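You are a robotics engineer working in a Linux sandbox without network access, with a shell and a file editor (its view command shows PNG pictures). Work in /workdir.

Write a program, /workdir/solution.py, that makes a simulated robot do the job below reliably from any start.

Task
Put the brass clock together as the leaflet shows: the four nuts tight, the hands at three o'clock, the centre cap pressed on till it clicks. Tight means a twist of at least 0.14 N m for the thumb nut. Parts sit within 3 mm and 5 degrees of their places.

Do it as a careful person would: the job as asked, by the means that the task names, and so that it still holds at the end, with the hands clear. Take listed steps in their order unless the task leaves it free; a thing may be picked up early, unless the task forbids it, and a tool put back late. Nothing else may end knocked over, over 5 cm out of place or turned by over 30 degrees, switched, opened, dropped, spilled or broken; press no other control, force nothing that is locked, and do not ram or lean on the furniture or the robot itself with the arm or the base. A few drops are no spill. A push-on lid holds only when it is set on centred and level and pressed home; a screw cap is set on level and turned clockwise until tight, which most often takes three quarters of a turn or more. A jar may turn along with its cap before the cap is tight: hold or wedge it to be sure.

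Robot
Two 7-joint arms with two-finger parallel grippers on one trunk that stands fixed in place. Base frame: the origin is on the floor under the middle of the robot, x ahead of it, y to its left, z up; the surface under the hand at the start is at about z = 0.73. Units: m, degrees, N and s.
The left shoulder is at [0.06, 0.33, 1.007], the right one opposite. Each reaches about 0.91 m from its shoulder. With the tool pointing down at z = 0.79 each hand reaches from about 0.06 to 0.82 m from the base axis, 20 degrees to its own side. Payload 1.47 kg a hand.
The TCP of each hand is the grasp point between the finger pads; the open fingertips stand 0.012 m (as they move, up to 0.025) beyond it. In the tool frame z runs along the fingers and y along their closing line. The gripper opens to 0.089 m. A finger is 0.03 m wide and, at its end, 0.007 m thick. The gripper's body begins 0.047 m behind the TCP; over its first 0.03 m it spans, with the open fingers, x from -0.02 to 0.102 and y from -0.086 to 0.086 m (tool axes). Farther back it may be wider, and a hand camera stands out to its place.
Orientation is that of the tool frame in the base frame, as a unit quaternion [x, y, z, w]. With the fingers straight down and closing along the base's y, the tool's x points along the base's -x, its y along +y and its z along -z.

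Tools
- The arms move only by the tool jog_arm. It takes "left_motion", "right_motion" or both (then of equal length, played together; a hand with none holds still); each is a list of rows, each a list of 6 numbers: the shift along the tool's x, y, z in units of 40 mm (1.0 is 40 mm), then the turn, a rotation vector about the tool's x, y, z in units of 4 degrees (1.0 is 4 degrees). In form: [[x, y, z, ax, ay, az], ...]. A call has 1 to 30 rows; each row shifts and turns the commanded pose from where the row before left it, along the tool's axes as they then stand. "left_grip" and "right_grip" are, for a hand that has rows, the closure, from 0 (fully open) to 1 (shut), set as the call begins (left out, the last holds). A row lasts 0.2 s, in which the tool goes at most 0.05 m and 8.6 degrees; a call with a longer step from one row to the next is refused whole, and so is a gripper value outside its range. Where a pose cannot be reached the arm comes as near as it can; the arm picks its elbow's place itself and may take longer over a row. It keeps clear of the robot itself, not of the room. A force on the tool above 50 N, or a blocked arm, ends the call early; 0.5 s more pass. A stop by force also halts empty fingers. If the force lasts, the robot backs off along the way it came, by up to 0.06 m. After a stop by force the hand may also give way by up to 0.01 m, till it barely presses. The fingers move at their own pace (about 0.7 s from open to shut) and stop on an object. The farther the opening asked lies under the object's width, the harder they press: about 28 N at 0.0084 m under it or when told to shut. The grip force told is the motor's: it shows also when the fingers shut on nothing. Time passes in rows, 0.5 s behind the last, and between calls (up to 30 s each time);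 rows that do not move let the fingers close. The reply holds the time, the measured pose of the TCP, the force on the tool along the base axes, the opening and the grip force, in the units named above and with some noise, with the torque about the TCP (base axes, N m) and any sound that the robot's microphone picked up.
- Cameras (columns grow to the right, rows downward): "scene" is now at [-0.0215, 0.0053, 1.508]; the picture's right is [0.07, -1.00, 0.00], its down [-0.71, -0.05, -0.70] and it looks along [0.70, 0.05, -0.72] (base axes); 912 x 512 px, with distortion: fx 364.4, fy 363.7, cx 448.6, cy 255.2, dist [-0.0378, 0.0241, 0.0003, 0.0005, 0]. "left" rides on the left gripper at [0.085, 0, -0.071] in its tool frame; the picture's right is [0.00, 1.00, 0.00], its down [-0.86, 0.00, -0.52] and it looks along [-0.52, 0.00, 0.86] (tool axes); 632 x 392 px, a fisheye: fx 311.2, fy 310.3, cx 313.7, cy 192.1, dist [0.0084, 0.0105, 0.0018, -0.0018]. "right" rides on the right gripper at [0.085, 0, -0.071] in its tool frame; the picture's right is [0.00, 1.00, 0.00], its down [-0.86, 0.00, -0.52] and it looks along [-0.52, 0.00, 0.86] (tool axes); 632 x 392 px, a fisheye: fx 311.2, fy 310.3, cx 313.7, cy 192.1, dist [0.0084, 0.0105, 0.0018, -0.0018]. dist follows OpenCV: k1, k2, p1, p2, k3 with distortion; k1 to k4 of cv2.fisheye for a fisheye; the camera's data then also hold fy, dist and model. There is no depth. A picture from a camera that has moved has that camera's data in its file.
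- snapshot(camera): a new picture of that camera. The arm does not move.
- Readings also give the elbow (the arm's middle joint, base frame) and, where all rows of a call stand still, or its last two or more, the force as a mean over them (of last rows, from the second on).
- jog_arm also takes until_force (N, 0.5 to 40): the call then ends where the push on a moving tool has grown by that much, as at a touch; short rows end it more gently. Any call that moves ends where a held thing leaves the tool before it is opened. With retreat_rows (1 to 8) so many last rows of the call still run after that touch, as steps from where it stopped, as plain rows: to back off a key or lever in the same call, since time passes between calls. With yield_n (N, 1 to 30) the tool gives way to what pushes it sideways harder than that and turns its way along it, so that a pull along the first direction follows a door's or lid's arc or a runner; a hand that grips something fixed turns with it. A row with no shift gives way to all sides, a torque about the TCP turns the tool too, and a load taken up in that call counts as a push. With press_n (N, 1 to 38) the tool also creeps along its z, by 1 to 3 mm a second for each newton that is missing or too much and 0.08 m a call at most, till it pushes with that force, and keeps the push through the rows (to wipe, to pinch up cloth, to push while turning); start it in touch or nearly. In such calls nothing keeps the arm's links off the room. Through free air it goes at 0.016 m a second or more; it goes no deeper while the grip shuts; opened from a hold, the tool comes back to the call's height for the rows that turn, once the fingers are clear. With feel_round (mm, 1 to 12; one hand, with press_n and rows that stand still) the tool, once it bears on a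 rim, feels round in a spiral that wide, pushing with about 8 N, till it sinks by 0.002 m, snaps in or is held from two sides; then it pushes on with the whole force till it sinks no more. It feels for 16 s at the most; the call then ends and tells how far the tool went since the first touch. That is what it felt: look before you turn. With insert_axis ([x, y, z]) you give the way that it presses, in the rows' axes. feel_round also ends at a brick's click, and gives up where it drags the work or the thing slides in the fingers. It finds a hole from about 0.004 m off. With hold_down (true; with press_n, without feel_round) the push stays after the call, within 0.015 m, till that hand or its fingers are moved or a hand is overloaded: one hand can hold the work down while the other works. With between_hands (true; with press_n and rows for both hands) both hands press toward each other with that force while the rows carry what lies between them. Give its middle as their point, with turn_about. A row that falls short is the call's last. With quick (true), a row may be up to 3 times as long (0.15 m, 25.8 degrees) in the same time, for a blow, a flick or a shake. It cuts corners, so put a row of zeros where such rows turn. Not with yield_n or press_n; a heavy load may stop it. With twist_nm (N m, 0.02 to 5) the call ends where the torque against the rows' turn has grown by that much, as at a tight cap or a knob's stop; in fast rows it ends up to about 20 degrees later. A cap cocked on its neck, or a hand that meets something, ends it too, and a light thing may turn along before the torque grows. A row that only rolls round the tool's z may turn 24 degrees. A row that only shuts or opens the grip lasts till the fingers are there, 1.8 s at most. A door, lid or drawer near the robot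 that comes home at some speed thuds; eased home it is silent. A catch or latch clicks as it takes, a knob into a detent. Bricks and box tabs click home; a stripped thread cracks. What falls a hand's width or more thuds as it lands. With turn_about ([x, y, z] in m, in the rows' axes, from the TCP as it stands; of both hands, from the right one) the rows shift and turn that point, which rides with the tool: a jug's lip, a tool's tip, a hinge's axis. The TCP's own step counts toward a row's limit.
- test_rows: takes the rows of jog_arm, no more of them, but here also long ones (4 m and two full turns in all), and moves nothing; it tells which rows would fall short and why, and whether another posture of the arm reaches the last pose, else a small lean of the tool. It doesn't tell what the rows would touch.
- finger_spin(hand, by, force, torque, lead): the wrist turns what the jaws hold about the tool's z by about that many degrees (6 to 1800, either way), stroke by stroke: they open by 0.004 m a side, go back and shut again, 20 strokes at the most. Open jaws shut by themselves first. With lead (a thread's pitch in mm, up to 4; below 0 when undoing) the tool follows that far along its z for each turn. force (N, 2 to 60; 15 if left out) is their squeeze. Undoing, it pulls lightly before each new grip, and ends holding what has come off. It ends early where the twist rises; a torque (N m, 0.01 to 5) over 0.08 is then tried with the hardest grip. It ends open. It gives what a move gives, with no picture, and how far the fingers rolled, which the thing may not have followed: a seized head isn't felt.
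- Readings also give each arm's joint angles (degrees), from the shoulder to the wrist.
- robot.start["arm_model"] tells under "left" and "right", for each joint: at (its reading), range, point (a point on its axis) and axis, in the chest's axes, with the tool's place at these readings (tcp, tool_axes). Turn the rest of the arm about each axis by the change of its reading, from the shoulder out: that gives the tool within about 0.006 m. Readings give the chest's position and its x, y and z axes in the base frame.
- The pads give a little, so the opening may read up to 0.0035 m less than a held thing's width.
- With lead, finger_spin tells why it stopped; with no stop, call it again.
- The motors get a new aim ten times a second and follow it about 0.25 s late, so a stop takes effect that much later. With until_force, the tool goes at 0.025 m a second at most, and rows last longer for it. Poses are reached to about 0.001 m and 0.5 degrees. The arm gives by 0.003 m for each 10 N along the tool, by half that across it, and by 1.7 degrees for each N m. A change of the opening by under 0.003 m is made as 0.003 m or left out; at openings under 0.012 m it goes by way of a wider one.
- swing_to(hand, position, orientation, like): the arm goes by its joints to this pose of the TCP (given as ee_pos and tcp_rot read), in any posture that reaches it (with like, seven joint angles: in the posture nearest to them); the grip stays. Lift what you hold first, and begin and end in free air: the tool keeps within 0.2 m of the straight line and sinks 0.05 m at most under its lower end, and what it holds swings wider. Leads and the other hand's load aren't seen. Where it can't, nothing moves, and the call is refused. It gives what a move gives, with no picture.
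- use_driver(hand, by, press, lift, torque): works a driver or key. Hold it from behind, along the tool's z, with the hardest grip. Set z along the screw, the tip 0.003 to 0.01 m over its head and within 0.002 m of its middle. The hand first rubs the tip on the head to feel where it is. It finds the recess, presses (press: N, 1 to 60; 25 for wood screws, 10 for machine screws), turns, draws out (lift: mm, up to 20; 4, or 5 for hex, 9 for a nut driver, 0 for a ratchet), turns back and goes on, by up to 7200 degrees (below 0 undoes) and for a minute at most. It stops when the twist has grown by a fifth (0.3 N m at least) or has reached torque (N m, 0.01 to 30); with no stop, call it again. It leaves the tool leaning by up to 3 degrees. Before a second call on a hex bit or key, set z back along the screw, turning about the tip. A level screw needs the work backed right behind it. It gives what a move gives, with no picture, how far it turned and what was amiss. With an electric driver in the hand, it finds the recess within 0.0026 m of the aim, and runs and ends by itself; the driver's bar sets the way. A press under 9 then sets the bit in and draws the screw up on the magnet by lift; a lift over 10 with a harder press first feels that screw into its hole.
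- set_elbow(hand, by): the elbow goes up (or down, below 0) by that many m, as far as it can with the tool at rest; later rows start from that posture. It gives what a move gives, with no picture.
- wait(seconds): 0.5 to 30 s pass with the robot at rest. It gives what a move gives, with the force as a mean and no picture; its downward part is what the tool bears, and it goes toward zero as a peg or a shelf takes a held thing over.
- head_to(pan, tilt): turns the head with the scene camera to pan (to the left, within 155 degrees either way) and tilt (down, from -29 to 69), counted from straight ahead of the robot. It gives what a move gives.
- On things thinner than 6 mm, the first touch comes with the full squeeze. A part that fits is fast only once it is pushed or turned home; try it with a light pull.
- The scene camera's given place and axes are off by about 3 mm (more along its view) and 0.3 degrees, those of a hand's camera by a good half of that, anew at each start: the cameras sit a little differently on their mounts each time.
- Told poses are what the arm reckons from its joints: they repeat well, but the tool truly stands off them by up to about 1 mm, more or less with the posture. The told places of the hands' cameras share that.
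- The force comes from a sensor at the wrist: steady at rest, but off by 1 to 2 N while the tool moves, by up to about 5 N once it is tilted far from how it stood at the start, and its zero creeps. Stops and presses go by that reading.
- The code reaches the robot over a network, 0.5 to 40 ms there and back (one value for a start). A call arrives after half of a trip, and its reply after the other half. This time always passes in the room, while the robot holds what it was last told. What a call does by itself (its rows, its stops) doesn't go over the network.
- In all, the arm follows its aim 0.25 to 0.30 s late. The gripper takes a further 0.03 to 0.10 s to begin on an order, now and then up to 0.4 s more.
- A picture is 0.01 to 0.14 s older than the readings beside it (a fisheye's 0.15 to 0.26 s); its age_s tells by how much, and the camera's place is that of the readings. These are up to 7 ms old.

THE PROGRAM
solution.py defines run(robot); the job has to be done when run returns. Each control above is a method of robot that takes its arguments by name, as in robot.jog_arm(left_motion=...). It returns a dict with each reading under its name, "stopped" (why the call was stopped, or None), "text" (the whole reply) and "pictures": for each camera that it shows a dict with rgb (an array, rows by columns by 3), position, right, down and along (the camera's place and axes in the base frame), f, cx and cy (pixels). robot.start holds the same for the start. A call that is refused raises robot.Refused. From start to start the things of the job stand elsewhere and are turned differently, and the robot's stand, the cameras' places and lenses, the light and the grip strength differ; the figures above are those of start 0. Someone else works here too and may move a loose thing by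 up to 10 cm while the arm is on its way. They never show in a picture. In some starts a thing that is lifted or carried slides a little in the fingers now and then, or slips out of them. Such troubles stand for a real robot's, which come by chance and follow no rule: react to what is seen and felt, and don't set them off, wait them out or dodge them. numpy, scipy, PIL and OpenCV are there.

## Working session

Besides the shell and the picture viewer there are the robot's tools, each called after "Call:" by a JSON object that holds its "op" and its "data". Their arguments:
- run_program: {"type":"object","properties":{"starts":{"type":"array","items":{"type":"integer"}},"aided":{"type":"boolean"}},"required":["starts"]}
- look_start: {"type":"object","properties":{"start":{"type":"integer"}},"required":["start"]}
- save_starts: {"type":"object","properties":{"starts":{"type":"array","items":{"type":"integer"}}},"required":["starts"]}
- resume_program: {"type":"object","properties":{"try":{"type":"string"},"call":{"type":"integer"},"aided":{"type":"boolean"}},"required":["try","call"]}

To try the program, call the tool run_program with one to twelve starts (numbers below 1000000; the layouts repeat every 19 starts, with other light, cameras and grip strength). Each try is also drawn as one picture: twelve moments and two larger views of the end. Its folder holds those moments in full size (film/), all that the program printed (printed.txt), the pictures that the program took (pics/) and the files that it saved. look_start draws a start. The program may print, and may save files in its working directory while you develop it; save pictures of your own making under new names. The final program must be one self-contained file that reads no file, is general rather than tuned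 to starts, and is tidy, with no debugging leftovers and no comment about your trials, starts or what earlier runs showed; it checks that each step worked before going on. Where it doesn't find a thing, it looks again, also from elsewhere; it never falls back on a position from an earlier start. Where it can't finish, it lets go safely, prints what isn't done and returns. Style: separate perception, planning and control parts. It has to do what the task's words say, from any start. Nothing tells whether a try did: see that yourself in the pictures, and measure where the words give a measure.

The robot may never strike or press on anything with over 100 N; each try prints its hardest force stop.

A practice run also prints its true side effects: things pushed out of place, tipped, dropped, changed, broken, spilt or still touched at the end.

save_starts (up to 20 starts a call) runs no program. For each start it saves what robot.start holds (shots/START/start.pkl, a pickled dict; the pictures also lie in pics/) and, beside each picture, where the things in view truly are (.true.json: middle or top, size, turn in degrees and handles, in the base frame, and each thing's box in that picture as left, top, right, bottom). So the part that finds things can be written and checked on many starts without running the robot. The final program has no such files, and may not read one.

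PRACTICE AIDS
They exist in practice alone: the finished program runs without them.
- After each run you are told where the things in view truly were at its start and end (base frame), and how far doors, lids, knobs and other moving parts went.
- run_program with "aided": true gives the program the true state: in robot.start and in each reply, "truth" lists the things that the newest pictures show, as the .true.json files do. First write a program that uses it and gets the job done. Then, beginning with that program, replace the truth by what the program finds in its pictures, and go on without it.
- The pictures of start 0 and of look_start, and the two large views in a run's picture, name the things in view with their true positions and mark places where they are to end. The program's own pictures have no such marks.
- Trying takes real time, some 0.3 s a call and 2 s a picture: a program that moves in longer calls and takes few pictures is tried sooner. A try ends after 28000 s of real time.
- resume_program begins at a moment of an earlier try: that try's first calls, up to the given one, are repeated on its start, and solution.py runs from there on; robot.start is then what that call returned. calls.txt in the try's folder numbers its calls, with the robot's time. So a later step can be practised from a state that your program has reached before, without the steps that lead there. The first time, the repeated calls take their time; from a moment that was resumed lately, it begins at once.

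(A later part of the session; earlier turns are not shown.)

```bash
cd /workdir; sed -n 1,330p dev/src/g_job.py
```

```text
# =============================================================================
# The job: finding things, handling them, and the leaflet's steps
# =============================================================================

# The least share of a thing's edges that must be borne out for it to count as seen:
GLIMPSED = 0.3                    # from afar, or half hidden
FOUND = 0.45                      # among other parts
CLEAR = 0.55                      # by itself, from close over it

NUT_TORQUE = 0.2                  # N m
TRIES = 6


class Lookout:
    """Finds the things and keeps the bench's picture of them true."""
    SURVEY_SPOTS = (("left", (560, 80, 970)), ("left", (550, 300, 970)), ("right", (560, -250, 970)))

    def __init__(self, rig):
        self.rig, self.bench, self.overviews = rig, rig.bench, 0

    def overview(self):
        """Pictures that together show the whole table; from other spots each time."""
        shift = ([0, 0, 0], [-50, -40, 0], [-50, 40, 0])[self.overviews % 3]
        self.overviews += 1
        views = [self.rig.look_ahead(self.rig.arms[side], np.add(spot, shift)) for side, spot in self.SURVEY_SPOTS]
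        self.bench.table = TableTop(views)
        return views

    def survey(self):
        """Looks over the whole table and finds every loose thing on it."""
        bench, views, taken = self.bench, self.overview(), []
        for thing in (*bench.trays, bench.clock, bench.front, bench.dial, bench.cap):
            level, riders = thing.pose[2, 3], bench.riders(thing)
            fit = locate(thing, riders, views, np.r_[BENCH_MIDDLE, level], BENCH_RADIUS, free_places(bench.table, thing, taken))
            note("survey", thing.name, fit)  #dev
            if fit.support < GLIMPSED:
                raise Setback(f"the {thing.name} is not to be seen")
            thing.put(at_height(fit.pose, level))
            if thing is bench.front:
                bench.stand.put(thing.pose)
                riders = [bench.stand]
            taken += [footprint(found) for found in (thing, *riders)]

    def find(self, thing):
        """Looks for a thing that is not where it was: twice near there, and after that all over the table."""
        bench, tray = self.bench, thing.carrier
        thing.misses.append(thing.pose)
        last_seen = thing.misses[0][:3, 3]
        views = self.overview()
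        views.append(self.rig.look_ahead(self.rig.arms[best_placed(last_seen)],
                                         [np.clip(last_seen[0] - 130, 440, 640), last_seen[1], 910]))
        if tray in bench.trays:
            fit = self.seek(tray, views, tray.pose[:3, 3], 130)
            if fit.support > CLEAR and gap(fit.pose, tray.pose) > 6:
                return tray.put(fit.pose)
        middle, span = (last_seen[:2], 130) if len(thing.misses) < 3 else (BENCH_MIDDLE, BENCH_RADIUS)
        surfaces = [(None, TABLE_Z + thing.base)]
        if thing is bench.front:
            surfaces.append((None, bench.stand.pose[2, 3]))
        elif thing in bench.parts:
            surfaces += [(tray, tray.pose[2, 3]) for tray in bench.trays]
        fits = [(self.seek(thing, views, np.r_[middle, level], span, tray), tray) for tray, level in surfaces]
        fit, tray = max(fits, key=lambda entry: entry[0].support)
        note("find", thing.name, *[f for f, _ in fits], "was", thing.pose)  #dev
        if fit.support > (CLEAR if thing in bench.parts else GLIMPSED):
            thing.put(fit.pose, tray)

    def seek(self, thing, views, centre, span, tray=None):
        """The likeliest place for the thing on a tray, or on the table, that no other thing takes up."""
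        bench, riders = self.bench, self.bench.riders(thing)
        own = [thing, tray, *riders] + [bench.stand] * (thing is bench.front)
        taken = [footprint(other) for other in bench.things if other not in own and not isinstance(other.carrier, Arm)]
        taken += [pose[None, :2, 3] for pose in thing.misses[1:]]
        fit = locate(thing, riders, views, centre, span, free_places(bench.table, thing, taken, tray))
        return replace(fit, pose=at_height(fit.pose, centre[2]))

    def calibrate(self, side):
        """Finds how the camera sits on the hand, by rolling it over the back plate."""
        arm, clock, views = self.rig.arms[side], self.bench.clock, []
        for lean in (0, 6, 12, 18, 24, 30):
            axes = tool_axes(bearing(clock.pose[:3, 3] - SHOULDERS[side]), lean)
            tool = frame(axes, clock.pose[:3, 3] + axes[:, 2] * (SAFE_Z + 30 - clock.pose[2, 3]) / axes[2, 2])
            if spare_reach(side, tool) > 5:
                break
        self.rig.travel(arm, tool, FULL_OPENING)
        for roll in (120, -240, 120):
            arm.roll(roll)
            views.append(arm.look())
        for view in views:
            view.tool = view.told @ inverse(arm.mount)
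        fix, fits = calibrate(views, clock)
        note("calibrated", side, fix[:3, 3], turn_vector(fix), *fits)  #dev
        if min(fit.support for fit in fits) < FOUND:
            raise Missing(clock)
        arm.fix, arm.calibrated = fix, True
        clock.put(fits[-1].pose)

    def find_clock(self, views):
        """Measures the clock's pose in the views, the newest last."""
        bench, clock = self.bench, self.bench.clock
        marks = [part for part in (bench.front, bench.dial) if part.carrier is clock]
        others = bench.fitted(but=marks)
        whole = replace(clock, shape=Shape(Placed(BACK_PLATE, np.eye(4)), *(Placed(part.shape, part.place) for part in marks)))
        fit = sight(whole, views[-1], 12, others)
        if len(views) > 1 and gap(fit.pose, clock.pose) < 2:
            fit = refine(whole.shape, at_height(fit.pose, clock.pose[2, 3]), views, level_freedom(clock, 0.4), others, reaches=(1.5,))
            fit = refine(whole.shape, fit.pose, views[-1:], [1, 1, 0, 0, 0, 1], others, reaches=(1.5,))
        note("  clock", fit, (fit.pose - clock.pose)[:3, 3])  #dev
        if fit.support < FOUND:
            raise Missing(clock)
        clock.put(upright(*fit.pose[:2, 3], TABLE_Z + BACK_HEIGHT, yaw_of(fit.pose)))
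        clock.misses.clear()

    def views_of(self, part, yaws=(0, 45, -45)):
        """Views of a part on the clock, from one side after another; the clock's pose is renewed with each."""
        for yaw in yaws:
            if yaw is None:
                view = self.rig.look(self.rig.arm_over(part))
            else:
                arm = self.rig.arm_over(part) or self.rig.arms[best_placed(part.pose[:3, 3])]
                view = self.rig.look_at(arm, tool_axes(yaw), part.pose[:3, 3], FULL_OPENING)
            self.find_clock([view])
            yield view

    def check_seat(self, part, allowance=4.5):
        """Makes sure that the part is on its pin, and no higher over its seat than the allowance."""
        for view in self.views_of(part, [None] * bool(self.rig.arm_over(part)) + [0, 45, -45]):
            fit = sight_on_seat(part, view, self.bench.fitted(but=[part]))
            note("  seated", fit.support, fit.count, inverse(part.pose) @ fit.pose)  #dev
            if fit.support > GLIMPSED and abs(fit.pose[2, 3] - part.pose[2, 3]) < allowance:
                return
        raise Missing(part)

    def measure_turns(self, parts, yaws):
        """Measures how far the parts are turned on their pins."""
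        for view in self.views_of(parts[0], yaws):
            fits = [sight_turn(part, view, self.bench.fitted(but=[part])) for part in parts]
            for part, fit in zip(parts, fits):  #dev
                note("  turn", part.name, fit.support, fit.count, inverse(self.bench.seat_of(part)) @ fit.pose)  #dev
            if min(fit.support for fit in fits) > FOUND:
                for part, fit in zip(parts, fits):
                    part.place = upright(*part.seat[:3, 3], yaw_of(inverse(self.bench.clock.pose) @ fit.pose))
                return
        raise Setback(f"the {parts[0].name} is not to be seen")

    def follow_in_jaws(self, part, view):
        """Follows a held part that has slid."""
        arm = part.carrier
        part.put(arm.pose @ inverse(view.tool) @ sight_in_jaws(part, view).pose, arm)


class Handler:
    """Takes things, carries them and sets them down."""

    def __init__(self, rig, lookout):
        self.rig, self.bench, self.lookout = rig, rig.bench, lookout

    def take(self, part, plan):
        """Picks the part up as planned."""
        if plan is None:
            raise Setback(f"no arm can carry the {part.name}")
        arm, opening, others = self.rig.arms[plan.side], part.grip.width + JAW_ROOM, self.bench.surroundings(part)
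        resting, middle = part.pose[2, 3], apply(part.pose, [0, 0, part.shape.top / 2])
        overhead = self.rig.look_at(arm, (part.pose @ plan.grasp)[:3, :3], middle, opening + 20, 17.0 + part.shape.radius / 8)
        fit = sight(part, overhead, 12, others)
        note("take", part.name, plan.side, "yaw %.0f lean %.0f" % (bearing(overhead.tool[:3, 0]), 180 - tilt_of(overhead.tool)), fit, (fit.pose - part.pose)[:3, 3])  #dev
        if fit.support < CLEAR:
            raise Missing(part)
        part.put(at_height(fit.pose, resting), part.carrier)
        part.misses.clear()
        tool = part.pose @ plan.grasp
        self.rig.reach_down(arm, tool, opening, resting + part.shape.top)
        arm.set_jaws(0)
        gripped = arm.look()
        fit = sight(part, gripped, 6, others)
        fit = refine(part.shape, at_height(fit.pose, (fit.pose[2, 3] + resting) / 2), [gripped],
                     [1, 1, 0, 0, 0, part.keyed], others, reaches=(1.5,))
        note("  gripped", "w %.1f" % arm.opening, "off", apply(inverse(tool), arm.pose[:3, 3]), "F", arm.force, fit, "moved", (fit.pose - part.pose)[:3, 3])  #dev
        if not part.grip.fits(arm.opening) or fit.support < GLIMPSED:
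            raise Missing(part)
        arm.aim = arm.pose
        part.origin, part.clarity = (part.carrier, part.place), fit.support
        part.put(fit.pose, arm)
        note("  in hand", apply(part.place, [0, 0, part.grip.height]), "plan", apply(inverse(plan.grasp), [0, 0, part.grip.height]))  #dev

    def lift(self, arm):
        """Draws a held part slowly off its peg, then up over everything."""
        if arm.aim[2, 3] < SAFE_Z:
            arm.move(shifted(arm.aim, 30 * UP), pace=6.0)
        self.rig.rise(arm)

    def let_go(self, arm, part, pose, carrier):
        part.put(pose, carrier)
        arm.set_jaws(part.grip.width + JAW_ROOM)
        arm.move(shifted(arm.aim, (part.grip.depth + part.shape.top - part.grip.height + 8) * UP), pace=8.0)
        self.rig.rise(arm)

    def set_on_table(self, part, spot):
        arm, tool = part.carrier, tool_for(part, spot)
        arm.move(shifted(tool, min(8.0, arm.aim[2, 3] - tool[2, 3]) * UP), pace=15.0)
        arm.feel_down(np.arange(arm.aim[2, 3] - 1, tool[2, 3] - 6, -1.0))
        self.let_go(arm, part, upright(*part.pose[:2, 3], spot[2, 3], yaw_of(part.pose)), None)

    def put_aside(self, part, avoid, sides=tuple(SHOULDERS)):
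        """Carries the part to a bare spot on the table, clear of the points to avoid and in reach of one of those arms."""
        held = isinstance(part.carrier, Arm)
        for spot in islice(plan_parking(self.bench, part, avoid, [part.carrier.side] if held else sides), 0, 60, 5):
            plan = None if held else plan_transfer(self.bench, part, spot)
            if held or plan:
                break
        else:
            raise Setback(f"there is no room for the {part.name}")
        note("park", spot)  #dev
        if not held:
            self.take(part, plan)
            spot = plan.goal
        arm = part.carrier
        self.lift(arm)
        self.rig.travel(arm, at_height(spot @ inverse(part.place), arm.aim[2, 3]))
        self.set_on_table(part, spot)

    def fetch(self, part):
        """Takes the part so that it can go on its seat; by way of the table, if neither arm reaches both ends."""
        bench, seat = self.bench, self.bench.seat_of(part)
        leans = (0,) if part in bench.nuts else None
        plan = plan_transfer(bench, part, seat, leans)
        if plan is None:
            self.put_aside(part, footprint(bench.clock), [best_placed(seat[:3, 3])])
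            plan = plan_transfer(bench, part, seat, leans)
        self.take(part, plan)
        part.seat = inverse(bench.clock.pose) @ plan.goal

    def bring_to_pin(self, part):
        """Brings the part to just over its pin, and lines the two up by sight."""
        if not isinstance(part.carrier, Arm):
            self.fetch(part)
        arm, seat = part.carrier, self.bench.seat_of(part)
        self.lift(arm)
        views = [self.rig.look_at(arm, (seat @ inverse(part.place))[:3, :3], apply(seat, [0, 0, part.gates[0] / 2]))]
        tool = self.line_up(part, views)
        arm.move(at_height(tool, arm.aim[2, 3]), pace=15.0)
        arm.move(shifted(tool, min(part.gates[0] + 12, arm.aim[2, 3] - tool[2, 3]) * UP), pace=10.0)
        tool = self.line_up(part, views + [self.rig.look(arm)])
        arm.home_in(shifted(tool, (part.gates[0] + 2.5) * UP), 7.0)

    def line_up(self, part, views):
        """The tool's pose with the held part on its seat, as the views show the two."""
        self.lookout.follow_in_jaws(part, views[-1])
        views[-1].load = self.rig.load_of(part.carrier)
        self.lookout.find_clock(views)
        return tool_for(part, self.bench.seat_of(part))

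    def height_left(self, part):
        return part.pose[2, 3] - self.bench.seat_of(part)[2, 3]

    def sink(self, part, force):
        """Lowers the held part till it is pushed back with that force.  Gives its height over the seat."""
        arm = part.carrier
        floor = arm.pose[2, 3] - self.height_left(part)
        arm.feel_down(descent(arm.aim[2, 3], floor - 2 - force / 2, [floor + gate for gate in (0, *part.gates)]), force)
        note("  sink", force, (part.pose - self.bench.seat_of(part))[:3, 3], "F", arm.force)  #dev
        return self.height_left(part)

    def lower_on(self, part):
        """Lowers the held part to its seat: lightly, then firmly, and where it has caught, feeling round."""
        slack = np.clip(min(part.gates) - 1.5, 1.5, 5.0)
        for radius in (2.5, 2.5, 4.0, None):
            if self.sink(part, 3.0) < 1.5 or self.sink(part, 8.0) < slack:
                return
            self.lookout.follow_in_jaws(part, self.rig.look(part.carrier))
            if self.height_left(part) < slack:
                return
            if radius:
                part.carrier.feel_round(radius)
                note("  FEEL", (part.pose - self.bench.seat_of(part))[:3, 3], part.carrier.force)  #dev
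        raise Setback(f"the {part.name} does not go on")

    def start_thread(self, nut):
        """Turns the held nut back on its stud, then forward under a light push, till the thread has taken."""
        arm = nut.carrier
        for number in range(4):
            if self.sink(nut, 3.0) > THREAD_LENGTH + 1 and self.sink(nut, 8.0) > THREAD_LENGTH + 1 and number:
                arm.feel_round(2.5)
            arm.roll(-155 - arm.wound)
            start = arm.aim  #dev
            jammed = arm.roll(310, twist_nm=0.1, press_n=4)
            fast = not jammed and arm.held_fast()
            note("  thread", jammed, fast, (arm.pose - start)[:3, 3], arm.force, arm.wound)  #dev
            if fast:
                return
            arm.roll(-155 - arm.wound)
            arm.move(shifted(arm.aim, 2 * UP))
            arm.roll(-arm.wound)
        raise Setback(f"the thread of {nut.name} does not take")

    def run_down(self, arm, height, opening):
        """Spins the nut between the jaws home.  Tells whether it bore the torque, with the fingers clear of the plate."""
        for _ in range(6):
            stopped = arm.spin_home(1080, NUT_TORQUE, THREAD_PITCH)
            note("  spin", arm.pose[2, 3] - height, arm.force, arm.wound, arm.opening, arm.reply["text"].split("\n")[-3:])  #dev
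            if arm.pose[2, 3] < height - 3:
                arm.set_jaws(opening)
                arm.move(at_height(arm.aim, height + 1))
            elif "torque" in stopped:
                return True
        return False

    def stand_over(self, part, tools, opening):
        """Chooses among tool poses in the part's frame, and looks there.  Gives the arm and the pose."""
        stance = plan_stance([part.pose @ tool for tool in tools], opening, self.bench.near(part.pose[:3, 3], 130, but=[part]))
        if stance is None:
            raise Setback(f"no arm reaches the {part.name}")
        arm, tool = self.rig.arms[stance[0]], inverse(part.pose) @ stance[1]
        self.lookout.find_clock([self.rig.look_at(arm, stance[1][:3, :3], part.pose[:3, 3], opening + 20)])
        return arm, part.pose @ tool

    def lead(self, part):
        """Turns a part on its pin to where it should point: the anchor held by its tube, a hand loosely by its blade."""
        handle, loose = part.handle, part in self.bench.hands
        arm, tool = self.stand_over(part, [grasp_pose(handle, spot, lean) for spot in handle.spots for lean in handle.leans], 20)
        self.rig.reach_down(arm, tool, 20, part.pose[2, 3] + (2 if loose else part.shape.top))
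        arm.set_jaws(handle.width + 1.2 if loose else 0)
        swing = yaw_of(inverse(part.place) @ part.seat)
        swing += 0.8 * np.sign(swing) * loose
        arm.follow([nudged(arm.aim, [0, 0, 0, 0, 0, share * swing], part.pose)
                    for share in np.linspace(0, 1, int(abs(swing) / 2) + 3)], until_force=4.0)
        note("  led", swing, arm.opening, arm.force, arm.reply["stopped"])  #dev
        arm.set_jaws(handle.width + 8)
        part.place = part.seat
        self.rig.rise(arm)
```

```bash
cd /workdir; sed -n 330,510p dev/src/g_job.py; cat dev/lib.py; cat dev/devaid.py; cat dev/x_drop.py; cat dev/build.py
```

```text
        self.rig.rise(arm)

    def free_hands(self):
        """After a setback: lifts both hands clear.  Gives a part that has slipped out and must be sought, if any."""
        sought = None
        for arm in self.rig.arms.values():
            arm.rest()
            arm.trust_reading()
            part = self.rig.held_by(arm)
            if part is not None and not part.grip.fits(arm.opening):
                note("LOST", part.name, part.pose)  #dev
                sought = None if self.guess_fall(part) else part
                arm.look()  #dev
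            elif part is self.bench.clock:
                self.set_on_table(part, upright(*part.pose[:2, 3], TABLE_Z + part.base, yaw_of(part.pose)))
            if self.rig.held_by(arm) is None and arm.aim[2, 3] < SAFE_Z + 20:
                arm.set_jaws(min(arm.opening + JAW_ROOM, FULL_OPENING))
            self.lift(arm)
        return sought

    def guess_fall(self, part):
        """Reckons where a part that slipped out has come down.  Tells whether that is on its pin or where it came from."""
        lost = part.pose
        part.carrier, part.place = part.origin
        if part.seat is not None and gap(lost, self.bench.seat_of(part)) < 4:
            part.carrier, part.place = self.bench.clock, part.seat
        elif gap(lost, part.pose) > 20:
            part.put(upright(*lost[:2, 3], TABLE_Z + part.base, yaw_of(lost)))
            return False
        return True


class Clockmaker:
    """The leaflet's steps.  Each checks its outcome, and may be begun anew after a setback."""

    def __init__(self, robot):
        self.robot, self.bench = robot, Bench()
        self.rig = Rig(robot, self.bench)
        self.lookout = Lookout(self.rig)
        self.handler = Handler(self.rig, self.lookout)
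        self.clicks_before_cap = 0

    def bring_clock_near(self):
        """Moves the back plate to where both arms reach all of it; first the cap, if that lies in the way."""
        bench, clock = self.bench, self.bench.clock
        way = plan_work_spot(bench)
        note("way", *way)  #dev
        if not way:
            return
        poses = [pose for a, b in zip([clock.pose] + way, way) for pose in between(a, b)]
        if isinstance(bench.cap.carrier, Arm) or clock_clearance(poses, footprint(bench.cap)) < 22:
            self.handler.put_aside(bench.cap, np.concatenate([apply(pose, BACK_PLATE.cloud)[::5, :2] for pose in poses]))
        self.handler.take(clock, plan_transfer(bench, clock, way[-1]))
        for pose in [clock.pose] + way:
            clock.carrier.move(shifted(pose, 4 * UP) @ inverse(clock.place), pace=10.0)
        self.handler.set_on_table(clock, way[-1])

    def put_on(self, part):
        if part.carrier is not self.bench.clock:
            self.handler.bring_to_pin(part)
            self.handler.lower_on(part)
            self.handler.let_go(part.carrier, part, self.bench.seat_of(part), self.bench.clock)
        self.lookout.check_seat(part)

    def screw_on(self, nut):
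        handler, clock, opening = self.handler, self.bench.clock, nut.grip.width + JAW_ROOM
        grasps = [grasp_pose(nut.grip, spot, 0) for spot in nut.grip.spots]
        height = (self.bench.seat_of(nut) @ grasps[0])[2, 3]
        if nut.carrier is clock:
            self.lookout.check_seat(nut, THREAD_LENGTH + 4)
            arm, tool = handler.stand_over(nut, grasps, opening)
            self.rig.reach_down(arm, shifted(tool, 3 * UP), opening, nut.pose[2, 3] + NUT.top + THREAD_LENGTH)
        else:
            handler.bring_to_pin(nut)
            handler.start_thread(nut)
            arm = nut.carrier
            nut.put(self.bench.seat_of(nut), clock)
            arm.set_jaws(opening)
            arm.move(at_height(arm.aim, height + THREAD_LENGTH - 1.5))
        tight = handler.run_down(arm, height, opening)
        arm.set_jaws(opening)
        arm.roll(-arm.wound)
        handler.let_go(arm, nut, nut.pose, clock)
        if not tight:
            raise Setback(f"{nut.name} has not come tight")
        self.lookout.check_seat(nut)

    def point(self, parts, yaws):
        """Looks at parts that turn on their pins, and leads one that is off till all point as they should."""
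        for allowance in np.linspace(1.7, 3.1, 8):
            self.lookout.measure_turns(parts, yaws)
            astray = [part for part in parts if abs(yaw_of(inverse(part.seat) @ part.place)) > allowance]
            if not astray:
                return
            self.handler.lead(astray[0])
        raise Setback(f"the {astray[0].name} does not stay as it is set")

    def press_cap_on(self):
        """Sets the cap on, and presses on its top with the shut fingertips, harder each time, till it clicks."""
        cap = self.bench.cap
        if cap.carrier is not self.bench.clock:
            self.clicks_before_cap = self.rig.clicks()
        self.put_on(cap)
        tools = [frame(tool_axes(yaw), (CAP_HEIGHT + fingertip(0)) * UP) for yaw in range(-180, 180, 15)]
        arm, tool = self.handler.stand_over(cap, tools, 0)
        arm.move(at_height(tool, arm.aim[2, 3]), 0)
        arm.home_in(shifted(tool, 8 * UP), 5.0)
        touched = arm.feel_down(np.arange(tool[2, 3] + 7, tool[2, 3] - 8, -1.0))
        note("  cap top", touched, (arm.pose - tool)[:3, 3])  #dev
        for force in (15, 25, 32, 38):
            if touched and self.rig.clicks() == self.clicks_before_cap:
                arm.push(force)
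        arm.move(shifted(arm.aim, 20 * UP), pace=8.0)
        if self.rig.clicks() == self.clicks_before_cap:
            raise Setback("the cap has not clicked")

    def clear_away(self):
        """Sets down whatever is still held and takes both hands away from the clock."""
        self.handler.free_hands()
        for part in filter(None, map(self.rig.held_by, self.rig.arms.values())):
            self.handler.put_aside(part, footprint(self.bench.clock))
        for arm in self.rig.arms.values():
            self.rig.withdraw(arm)

    def steps(self):
        bench = self.bench

        def fitting(*parts):
            return [(f"put on the {part.name}", partial(self.put_on, part)) for part in parts]

        set_hands = partial(self.point, bench.hands, (-45, 0, 45))
        return [("get the arms ready", self.rig.get_ready),
                ("find the parts", self.lookout.survey),
                ("calibrate the left camera", partial(self.lookout.calibrate, "left")),
                ("bring the back plate near", self.bring_clock_near),
                ("calibrate the right camera", partial(self.lookout.calibrate, "right")),
                *fitting(*bench.wheels, *bench.pillars),
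                ("set the anchor straight", partial(self.point, [bench.anchor], (0, 45, -45))),
                *fitting(bench.front),
                *((f"screw on {nut.name}", partial(self.screw_on, nut)) for nut in bench.nuts),
                *fitting(bench.dial, bench.hour_wheel, *bench.hands),
                ("set the hands to three o'clock", set_hands),
                ("press the cap on", self.press_cap_on),
                ("check the hands", set_hands)]

    def attempt(self, step):
        """Does the step, mending what goes wrong.  Tells whether it was done."""
        trouble = None
        for _ in range(TRIES):
            try:
                if trouble is not None:
                    sought = self.handler.free_hands() or getattr(trouble, "thing", None)
                    if sought is not None:
                        self.lookout.find(sought)
                step()
                return True
            except (Setback, self.robot.Refused) as error:
                trouble = error
                print("Setback:", error)
                note("SETBACK", error)  #dev
        return False


def run(robot):
    robot = DevRobot(robot)  #dev
    maker = Clockmaker(robot)
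    dev_restore(maker)  #dev
    undone = maker.steps()
    undone = dev_steps(maker, undone)  #dev
    try:
        while undone and maker.attempt(undone[0][1]):
            undone.pop(0)
    finally:
        cleared = maker.attempt(maker.clear_away)
        names = [name for name, _ in undone] + ["take the hands away"] * (not cleared)
        print("Not done: " + "; ".join(names) if names else "The clock is together.")
        note("END", names[:1])  #dev
"""dev helper: loads the source modules into one namespace, plus drawing aids"""
import glob, pickle, json, sys
import numpy as np, cv2
np.set_printoptions(suppress=True,linewidth=200,precision=2,threshold=200)
for _f in sorted(glob.glob('/workdir/dev/src/*.py')):
    exec(compile(open(_f).read(),_f,'exec'),globals())
def pk(run,name): return pickle.load(open(glob.glob('/workdir/runs/%03d_*'%run)[0]+'/'+name+'.pkl','rb'))
def save(name,im): cv2.imwrite(name,im[:,:,::-1])
def gam(im,g=0.6): return (255*(im/255.)**g).astype(np.uint8)
def grid(ims,n):
    h=max(i.shape[0] for i in ims); w=max(i.shape[1] for i in ims)
    W=np.zeros((h*((len(ims)+n-1)//n),w*n,3),np.uint8)
    for i,im in enumerate(ims):
        if im.ndim==2: im=np.dstack([im]*3)
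        W[(i//n)*h:(i//n)*h+im.shape[0],(i%n)*w:(i%n)*w+im.shape[1]]=im
    return W
def zoom(v,P,half=50,k=4,pts=(),g=0.75,label=None):
    """crop of view v around world point P with overlays [(uv,colour)]"""
    u=np.round(v.project(np.array(P,float))).astype(int)
    im=cv2.copyMakeBorder(v.rgb,400,400,400,400,cv2.BORDER_CONSTANT)[u[1]+400-half:u[1]+400+half,u[0]+400-half:u[0]+400+half]
    im=gam(cv2.resize(im,None,fx=k,fy=k,interpolation=cv2.INTER_CUBIC),g)
    for uv,col in pts:
        for q in (uv-u+half+0.5)*k-0.5: cv2.circle(im,(int(q[0]*16),int(q[1]*16)),16,col,-1,cv2.LINE_AA,4)
    if label: cv2.putText(im,label,(3,14),0,0.45,(255,255,255),1,cv2.LINE_AA)
    return im
def overlay(v,shape,T,half=50,k=4,others=(),P=None,label=None):
    e=visible_edges(v,shape,T,others); m=match_edges(v,e,1.5); good=m.found&(np.abs(m.offset)<0.8); uv=v.project(e.points)
    return zoom(v,apply(T,shape.cloud.mean(0)) if P is None else P,half,k,[(uv[good],(0,255,0)),(uv[~good],(255,0,0))],label=label)
def top(v,T,z,half,res=0.15):
    a=np.arange(half,-half,-res); A,B=np.meshgrid(a,a,indexing='ij')
    uv=v.project(apply(T,np.stack([A,B,np.full_like(A,z)],-1))).astype(np.float32)
    return cv2.remap(v.rgb,uv[...,0],uv[...,1],cv2.INTER_CUBIC)
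CAL9=frame(turn(np.degrees([0.00118664,0.00325112,-0.00099745])),[-0.509,-0.410,0.312])
def v3(name,fix=None):
    d=pk(3,name); c=d['pic']; s=d['read']
    h=min(('left','right'),key=lambda h:np.linalg.norm(np.array(c['position'])-s[h+'_ee_pos']))
    return mkview(c,(CAL9 if h=='left' else np.eye(4)) if fix is None else fix)
def mkview(c,fix=np.eye(4)): return View(c,told_pose(c)@inverse(MOUNT0),MOUNT0,fix,89.)
MOUNT0=frame(turn([0,-31.15,0])@np.array([[0,-1.,0],[1,0,0],[0,0,1]]),[85,0,-70.5])
def pstr(T): return '(%.2f %.2f %.2f yaw %.2f tilt %.2f)'%(*T[:3,3],yaw_of(T),tilt_of(T))
def tune(make,p0,groups,sig=0.35,free=(3,3,0.3,0,0,0),psig=1.5,reaches=(3,2,1.5,1.5)):
    """fits shape parameters; groups=[(views,pose,others)], each view may shift by sig mm"""
    from scipy.spatial import cKDTree
    names=list(p0); x=np.array([p0[k] for k in names],float); x0=x.copy()
    obs=[(g,v,(G[2] if len(G)>2 else ())) for g,G in enumerate(groups) for v in G[0]]
    n=len(x); N=n+6*len(groups)+3*len(obs); y=np.zeros(N); y[:n]=x
    S=np.r_[np.full(n,psig),np.tile(np.maximum(free,1e-3),len(groups)),np.full(3*len(obs),max(sig,1e-3))]
    def pose(y,i):
        g=obs[i][0]; T=groups[g][1]; o=n+6*len(groups)+3*i
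        return shifted(nudged(T,y[n+6*g:n+6*g+6],T),y[o:o+3])
    for reach in reaches:
        sh=make(**dict(zip(names,y[:n]))); alts=[make(**dict(zip(names,y[:n]+0.15*e))) for e in np.eye(n)]
        H=np.diag(1/S**2); b=-(y-np.r_[x0,np.zeros(N-n)])/S**2; sup=[]
        for i,(g,v,oth) in enumerate(obs):
            T=pose(y,i); e=visible_edges(v,sh,T,oth); m=match_edges(v,e,reach); w=edge_weights(m,reach)/0.7**2; J=np.zeros((len(w),N)); own=apply(inverse(T),e.points)
            if not len(w): continue
            for k,a in enumerate(alts):
                ea=a.edges(apply(inverse(T),v.eye)); d,j=cKDTree(ea.points).query(own); dv=ea.points[j]-own; dv-=ea.along[j]*np.sum(dv*ea.along[j],1)[:,None]
                J[:,k]=np.where(norm(dv)<0.4,np.sum((v.project(apply(T,own+dv))-m.pixels)*m.normal,1)/0.15,0)
            for k in list(range(n+6*g,n+6*g+6))+list(range(n+6*len(groups)+3*i,n+6*len(groups)+3*i+3)):
                y2=y.copy(); y2[k]+=0.01; J[:,k]=np.sum((v.project(apply(pose(y2,i),own))-m.pixels)*m.normal,1)/0.01
            H+=J.T@(w[:,None]*J); b+=J.T@(w*m.offset); sup.append(np.mean(m.found&(abs(m.offset)<0.9)))
        y=y+np.linalg.solve(H,b)
    sd=np.sqrt(np.diag(np.linalg.inv(H)))
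    print(' '.join('%s=%.2f(%.2f)'%(k,a,s) for k,a,s in zip(names,y,sd)),'| support %.2f'%np.mean(sup))
    return dict(zip(names,y[:n])),make(**dict(zip(names,y[:n]))),[pose(y,i) for i in range(len(obs))]
def note(*a): pass
def rv(run,i):
    d=pk(run,'v%03d'%i); pic=dict(d['meta']); pic['rgb']=cv2.imdecode(d['png'],1)
    v=View(pic,d['tool'],d['mount'],d['fix'],d['opening']); v.d=d; v.poses=d['poses']; return v
def bench_of(v):
    b=Bench(); named={t.name:t for t in b.things}
    class A: pose=v.tool
    named.update({'left':A,'right':A,None:None})
    for n,(c,p) in v.d['things'].items(): named[n].carrier,named[n].place=named[c],p
    b.named=named
    return b
def rv(run,i):
    d=pickle.load(open(glob.glob('/workdir/runs/'+('%03d_*'%run if isinstance(run,int) else '%03d_start%d'%run))[0]+'/v%03d.pkl'%i,'rb')); pic=dict(d['meta']); pic['rgb']=cv2.imdecode(d['png'],1)
    v=View(pic,d['tool'],d['mount'],d['fix'],d['opening']); v.d=d; v.poses=d['poses']; v.pic=pic; return v
def nviews(run): return len(glob.glob('/workdir/runs/%03d_start%d/v*.pkl'%run))
def raw(run,i): return pickle.load(open('/workdir/runs/%03d_start%d/v%03d.pkl'%(*run,i),'rb'))
def lab(im,t):
    im=im.copy(); cv2.putText(im,t,(3,14),0,0.45,(255,255,255),1,cv2.LINE_AA); return im
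def tr(v,word): return [(t['name'],[round(1000*c) for c in t['centre']],t['yaw'],t['tilt']) for t in (v.d if hasattr(v,'d') else v)['truth'] or [] if word in t['name']]
import re
def events(run,word):
    out=[]
    for l in open('/workdir/runs/%03d_start%d/notes.txt'%run):
        m=re.match(r'c(\d+) v(-?\d+) +(.*)',l)
        if m and m.group(3).startswith(word): out.append((int(m.group(2)),m.group(3)))
    return out
CAL=pickle.load(open('/workdir/dev/cal19.pkl','rb'))
def rvc(run,i):
    v=rv(run,i)
    if run[0]==19: v.fix=CAL[run[1],v.d['side']]
    return v
# ---- development aids (not in the final program) ----
import pickle, base64, time as _time
np.set_printoptions(suppress=True, linewidth=200, precision=2)
DEV = {"calls": 0, "done": [], "views": 0, "t": 0.0}
class DevStop(Exception): pass
class DevRobot:
    def __init__(self, robot):
        self._r = robot; self.start = robot.start; self.Refused = robot.Refused
        if DEV_STATE:
            fake = dict(position=[0, 0, 0], right=[1, 0, 0], down=[0, 1, 0], along=[0, 0, 1])
            self.start = dict(robot.wait(seconds=0.5), pictures={"left": fake, "right": fake})
    def __getattr__(self, name):
        def call(**kw):
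            DEV["calls"] += 1
            r = getattr(self._r, name)(**kw)
            DEV["t"] = r.get("time_s", DEV["t"])
            if r.get("truth"): DEV["truth"] = r["truth"]
            log = open("log.txt", "a"); log.write("%d %s %s\n   %s\n" % (DEV["calls"], name, {k: (len(v) if k.endswith("motion") else v) for k, v in kw.items()}, _brief(r["text"]))); log.close()
            for word in ("heard",):
                if word in r["text"]: note("  SOUND", [l for l in r["text"].split("\n") if word in l][0][:120])
            return r
        return call
def _brief(text):
    return " | ".join(l for l in text.split("\n") if not any(w in l for w in ("elbow:", "chest", "head pan", "truth", "allow a turn")))[:1500]
def _fmt(a):
    if isinstance(a, Fit): return "%s s%.2f n%d" % (_fmt(a.pose), a.support, a.count)
    if isinstance(a, np.ndarray) and a.shape == (4, 4): return "(%.2f %.2f %.2f yaw %.2f%s)" % (*a[:3, 3], yaw_of(a), " tilt %.1f" % tilt_of(a) if tilt_of(a) > 0.05 else "")
    if isinstance(a, np.ndarray): return "[" + " ".join("%.2f" % x for x in a.ravel()) + "]"
    if isinstance(a, float): return "%.2f" % a
    return str(a)
def note(*a):
    with open("notes.txt", "a") as f: f.write("c%d v%d " % (DEV["calls"], DEV["views"] - 1) + " ".join(_fmt(x) for x in a) + "\n")
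def _things(maker):
    return {t.name: (getattr(t.carrier, "name", None) or getattr(t.carrier, "side", None), t.place) for t in maker.bench.things}
def dev_view(arm, picture, view):
    meta = {k: v for k, v in picture.items() if k != "rgb"}
    maker = DEV["maker"]
    pickle.dump({"meta": meta, "call": DEV["calls"], "side": arm.side, "tool": view.tool, "mount": arm.mount, "fix": view.fix, "opening": view.opening,
                 "things": _things(maker), "poses": {t.name: t.pose for t in maker.bench.things}, "truth": DEV.get("truth"), "png": cv2.imencode(".png", picture["rgb"])[1]}, open("v%03d.pkl" % DEV["views"], "wb"))
    DEV["views"] += 1
def _key(name): return re.sub(r"^(put on the|screw on) ", "", name).replace(" ", "_")
def dev_steps(maker, steps):
    def wrapped(name, step):
        def call():
            step(); dev_done(maker, name)
        return call
    steps = [(n, wrapped(n, s)) for n, s in steps if n not in DEV["done"] and _key(n) not in DEV_SKIP]
    names = [_key(n) for n, _ in steps]
    return steps[:names.index(DEV_UNTIL) + 1] if DEV_UNTIL in names else steps
def dev_done(maker, name):
    DEV["done"].append(name)
    note("== done", name, "t=%.0f" % DEV["t"])
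    state = {"dev": {k: DEV[k] for k in ("calls", "done", "views")}, "things": _things(maker), "seats": {t.name: t.seat for t in maker.bench.things}, "table": maker.bench.table.maps if maker.bench.table else None,
             "arms": {s: {k: v for k, v in vars(a).items() if k not in ("robot", "reply")} for s, a in maker.rig.arms.items()}}
    pickle.dump(state, open("state_%s.pkl" % _key(name), "wb"))
def dev_restore(maker):
    DEV["maker"] = maker
    attempt = maker.attempt
    def guarded(step):
        try: return attempt(step)
        except Exception:
            import traceback; note("CRASH", traceback.format_exc()); raise
    maker.attempt = guarded
    if not DEV_STATE: return
    import zlib
    state = pickle.loads(zlib.decompress(base64.b64decode(DEV_STATE)))
    DEV.update(state["dev"]); DEV["calls"] += 1
    named = {t.name: t for t in maker.bench.things}; named.update(maker.rig.arms); named[None] = None
    for n, (c, p) in state["things"].items(): named[n].carrier, named[n].place = named[c], squared_up(p)
    if state["table"]: maker.bench.table = TableTop.__new__(TableTop); maker.bench.table.maps = state["table"]
    for s, v in state["arms"].items(): vars(maker.rig.arms[s]).update(v)
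    for n, p in state.get("seats", {}).items(): named[n].seat = p

def _drop_steps(self):
    bench, rig, handler = self.bench, self.rig, self.handler
    rng = np.random.default_rng(int(abs(self.robot.start["right_ee_pos"][0]) * 1e4))
    def drop(part):
        plan = plan_transfer(bench, part, part.pose)
        handler.take(part, plan)
        arm = part.carrier
        handler.lift(arm)
        off = rng.uniform(1.0, 4.5) * heading(rng.uniform(0, 360))
        arm.move(nudged(arm.aim, [*off, *rng.normal(0, 2, 2), 0], part.pose))
        arm.set_jaws(part.grip.width + 10)
        part.carrier, part.place = part.origin
        arm.rest(1.5)
        first = DEV["views"]
        for yaw in (0, 50, -50):
            rig.look_at(arm, tool_axes(bearing(part.pose[:3, 3] - SHOULDERS[arm.side]) + yaw, 10), part.pose[:3, 3] + 10 * UP, FULL_OPENING, 22)
        note("DROP", part.name, first, off)
    def safe(part):
        def step():
            try: drop(part)
            except (Setback, self.robot.Refused) as e:
                note("SKIP", part.name, e); handler.free_hands()
        return step
    parts = [*bench.wheels, bench.hour_wheel, *bench.hands, bench.nuts[3], bench.nuts[1], bench.pillars[3], bench.pillars[0], bench.pillars[2], bench.cap, bench.dial, bench.front]
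    return _steps(self)[:5] + [("drop " + p.name, safe(p)) for p in parts] + [("overview", self.lookout.overview)]
_steps = Clockmaker.steps
Clockmaker.steps = _drop_steps
"""python dev/build.py [final] [until=STEP] [from=RUN:STEP] [off=dict] [extra=file]"""
import sys, glob, base64, zlib, pickle, re
A=dict(a.split('=',1) if '=' in a else (a,1) for a in sys.argv[1:])
src=''.join(open(f).read() for f in sorted(glob.glob('/workdir/dev/src/*.py')))
if 'final' in A:
    src=''.join(l for l in src.splitlines(True) if not l.rstrip().endswith('#dev'))
else:
    state=''
    if 'from' in A:
        run,step=A['from'].split(':'); d=glob.glob('/workdir/runs/%s*'%run)[0] if '_' not in run else '/workdir/runs/'+run
        raw=open(d+'/state_%s.pkl'%step.replace(' ','_'),'rb').read(); state=base64.b64encode(zlib.compress(raw)).decode()
        print('resume: try',d.split('/')[-1],'call',pickle.loads(raw)['dev']['calls'])
    src+='\n\n'+open('/workdir/dev/devaid.py').read()+'DEV_UNTIL = %r\nDEV_STATE = %r\n'%(A.get('until'),state)
    src+='DEV_SKIP = %r\n'%A.get('skip','').split(',')
    if 'extra' in A: src+=open(A['extra']).read()
open('/workdir/solution.py','w').write(src); compile(src,'solution.py','exec')
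```

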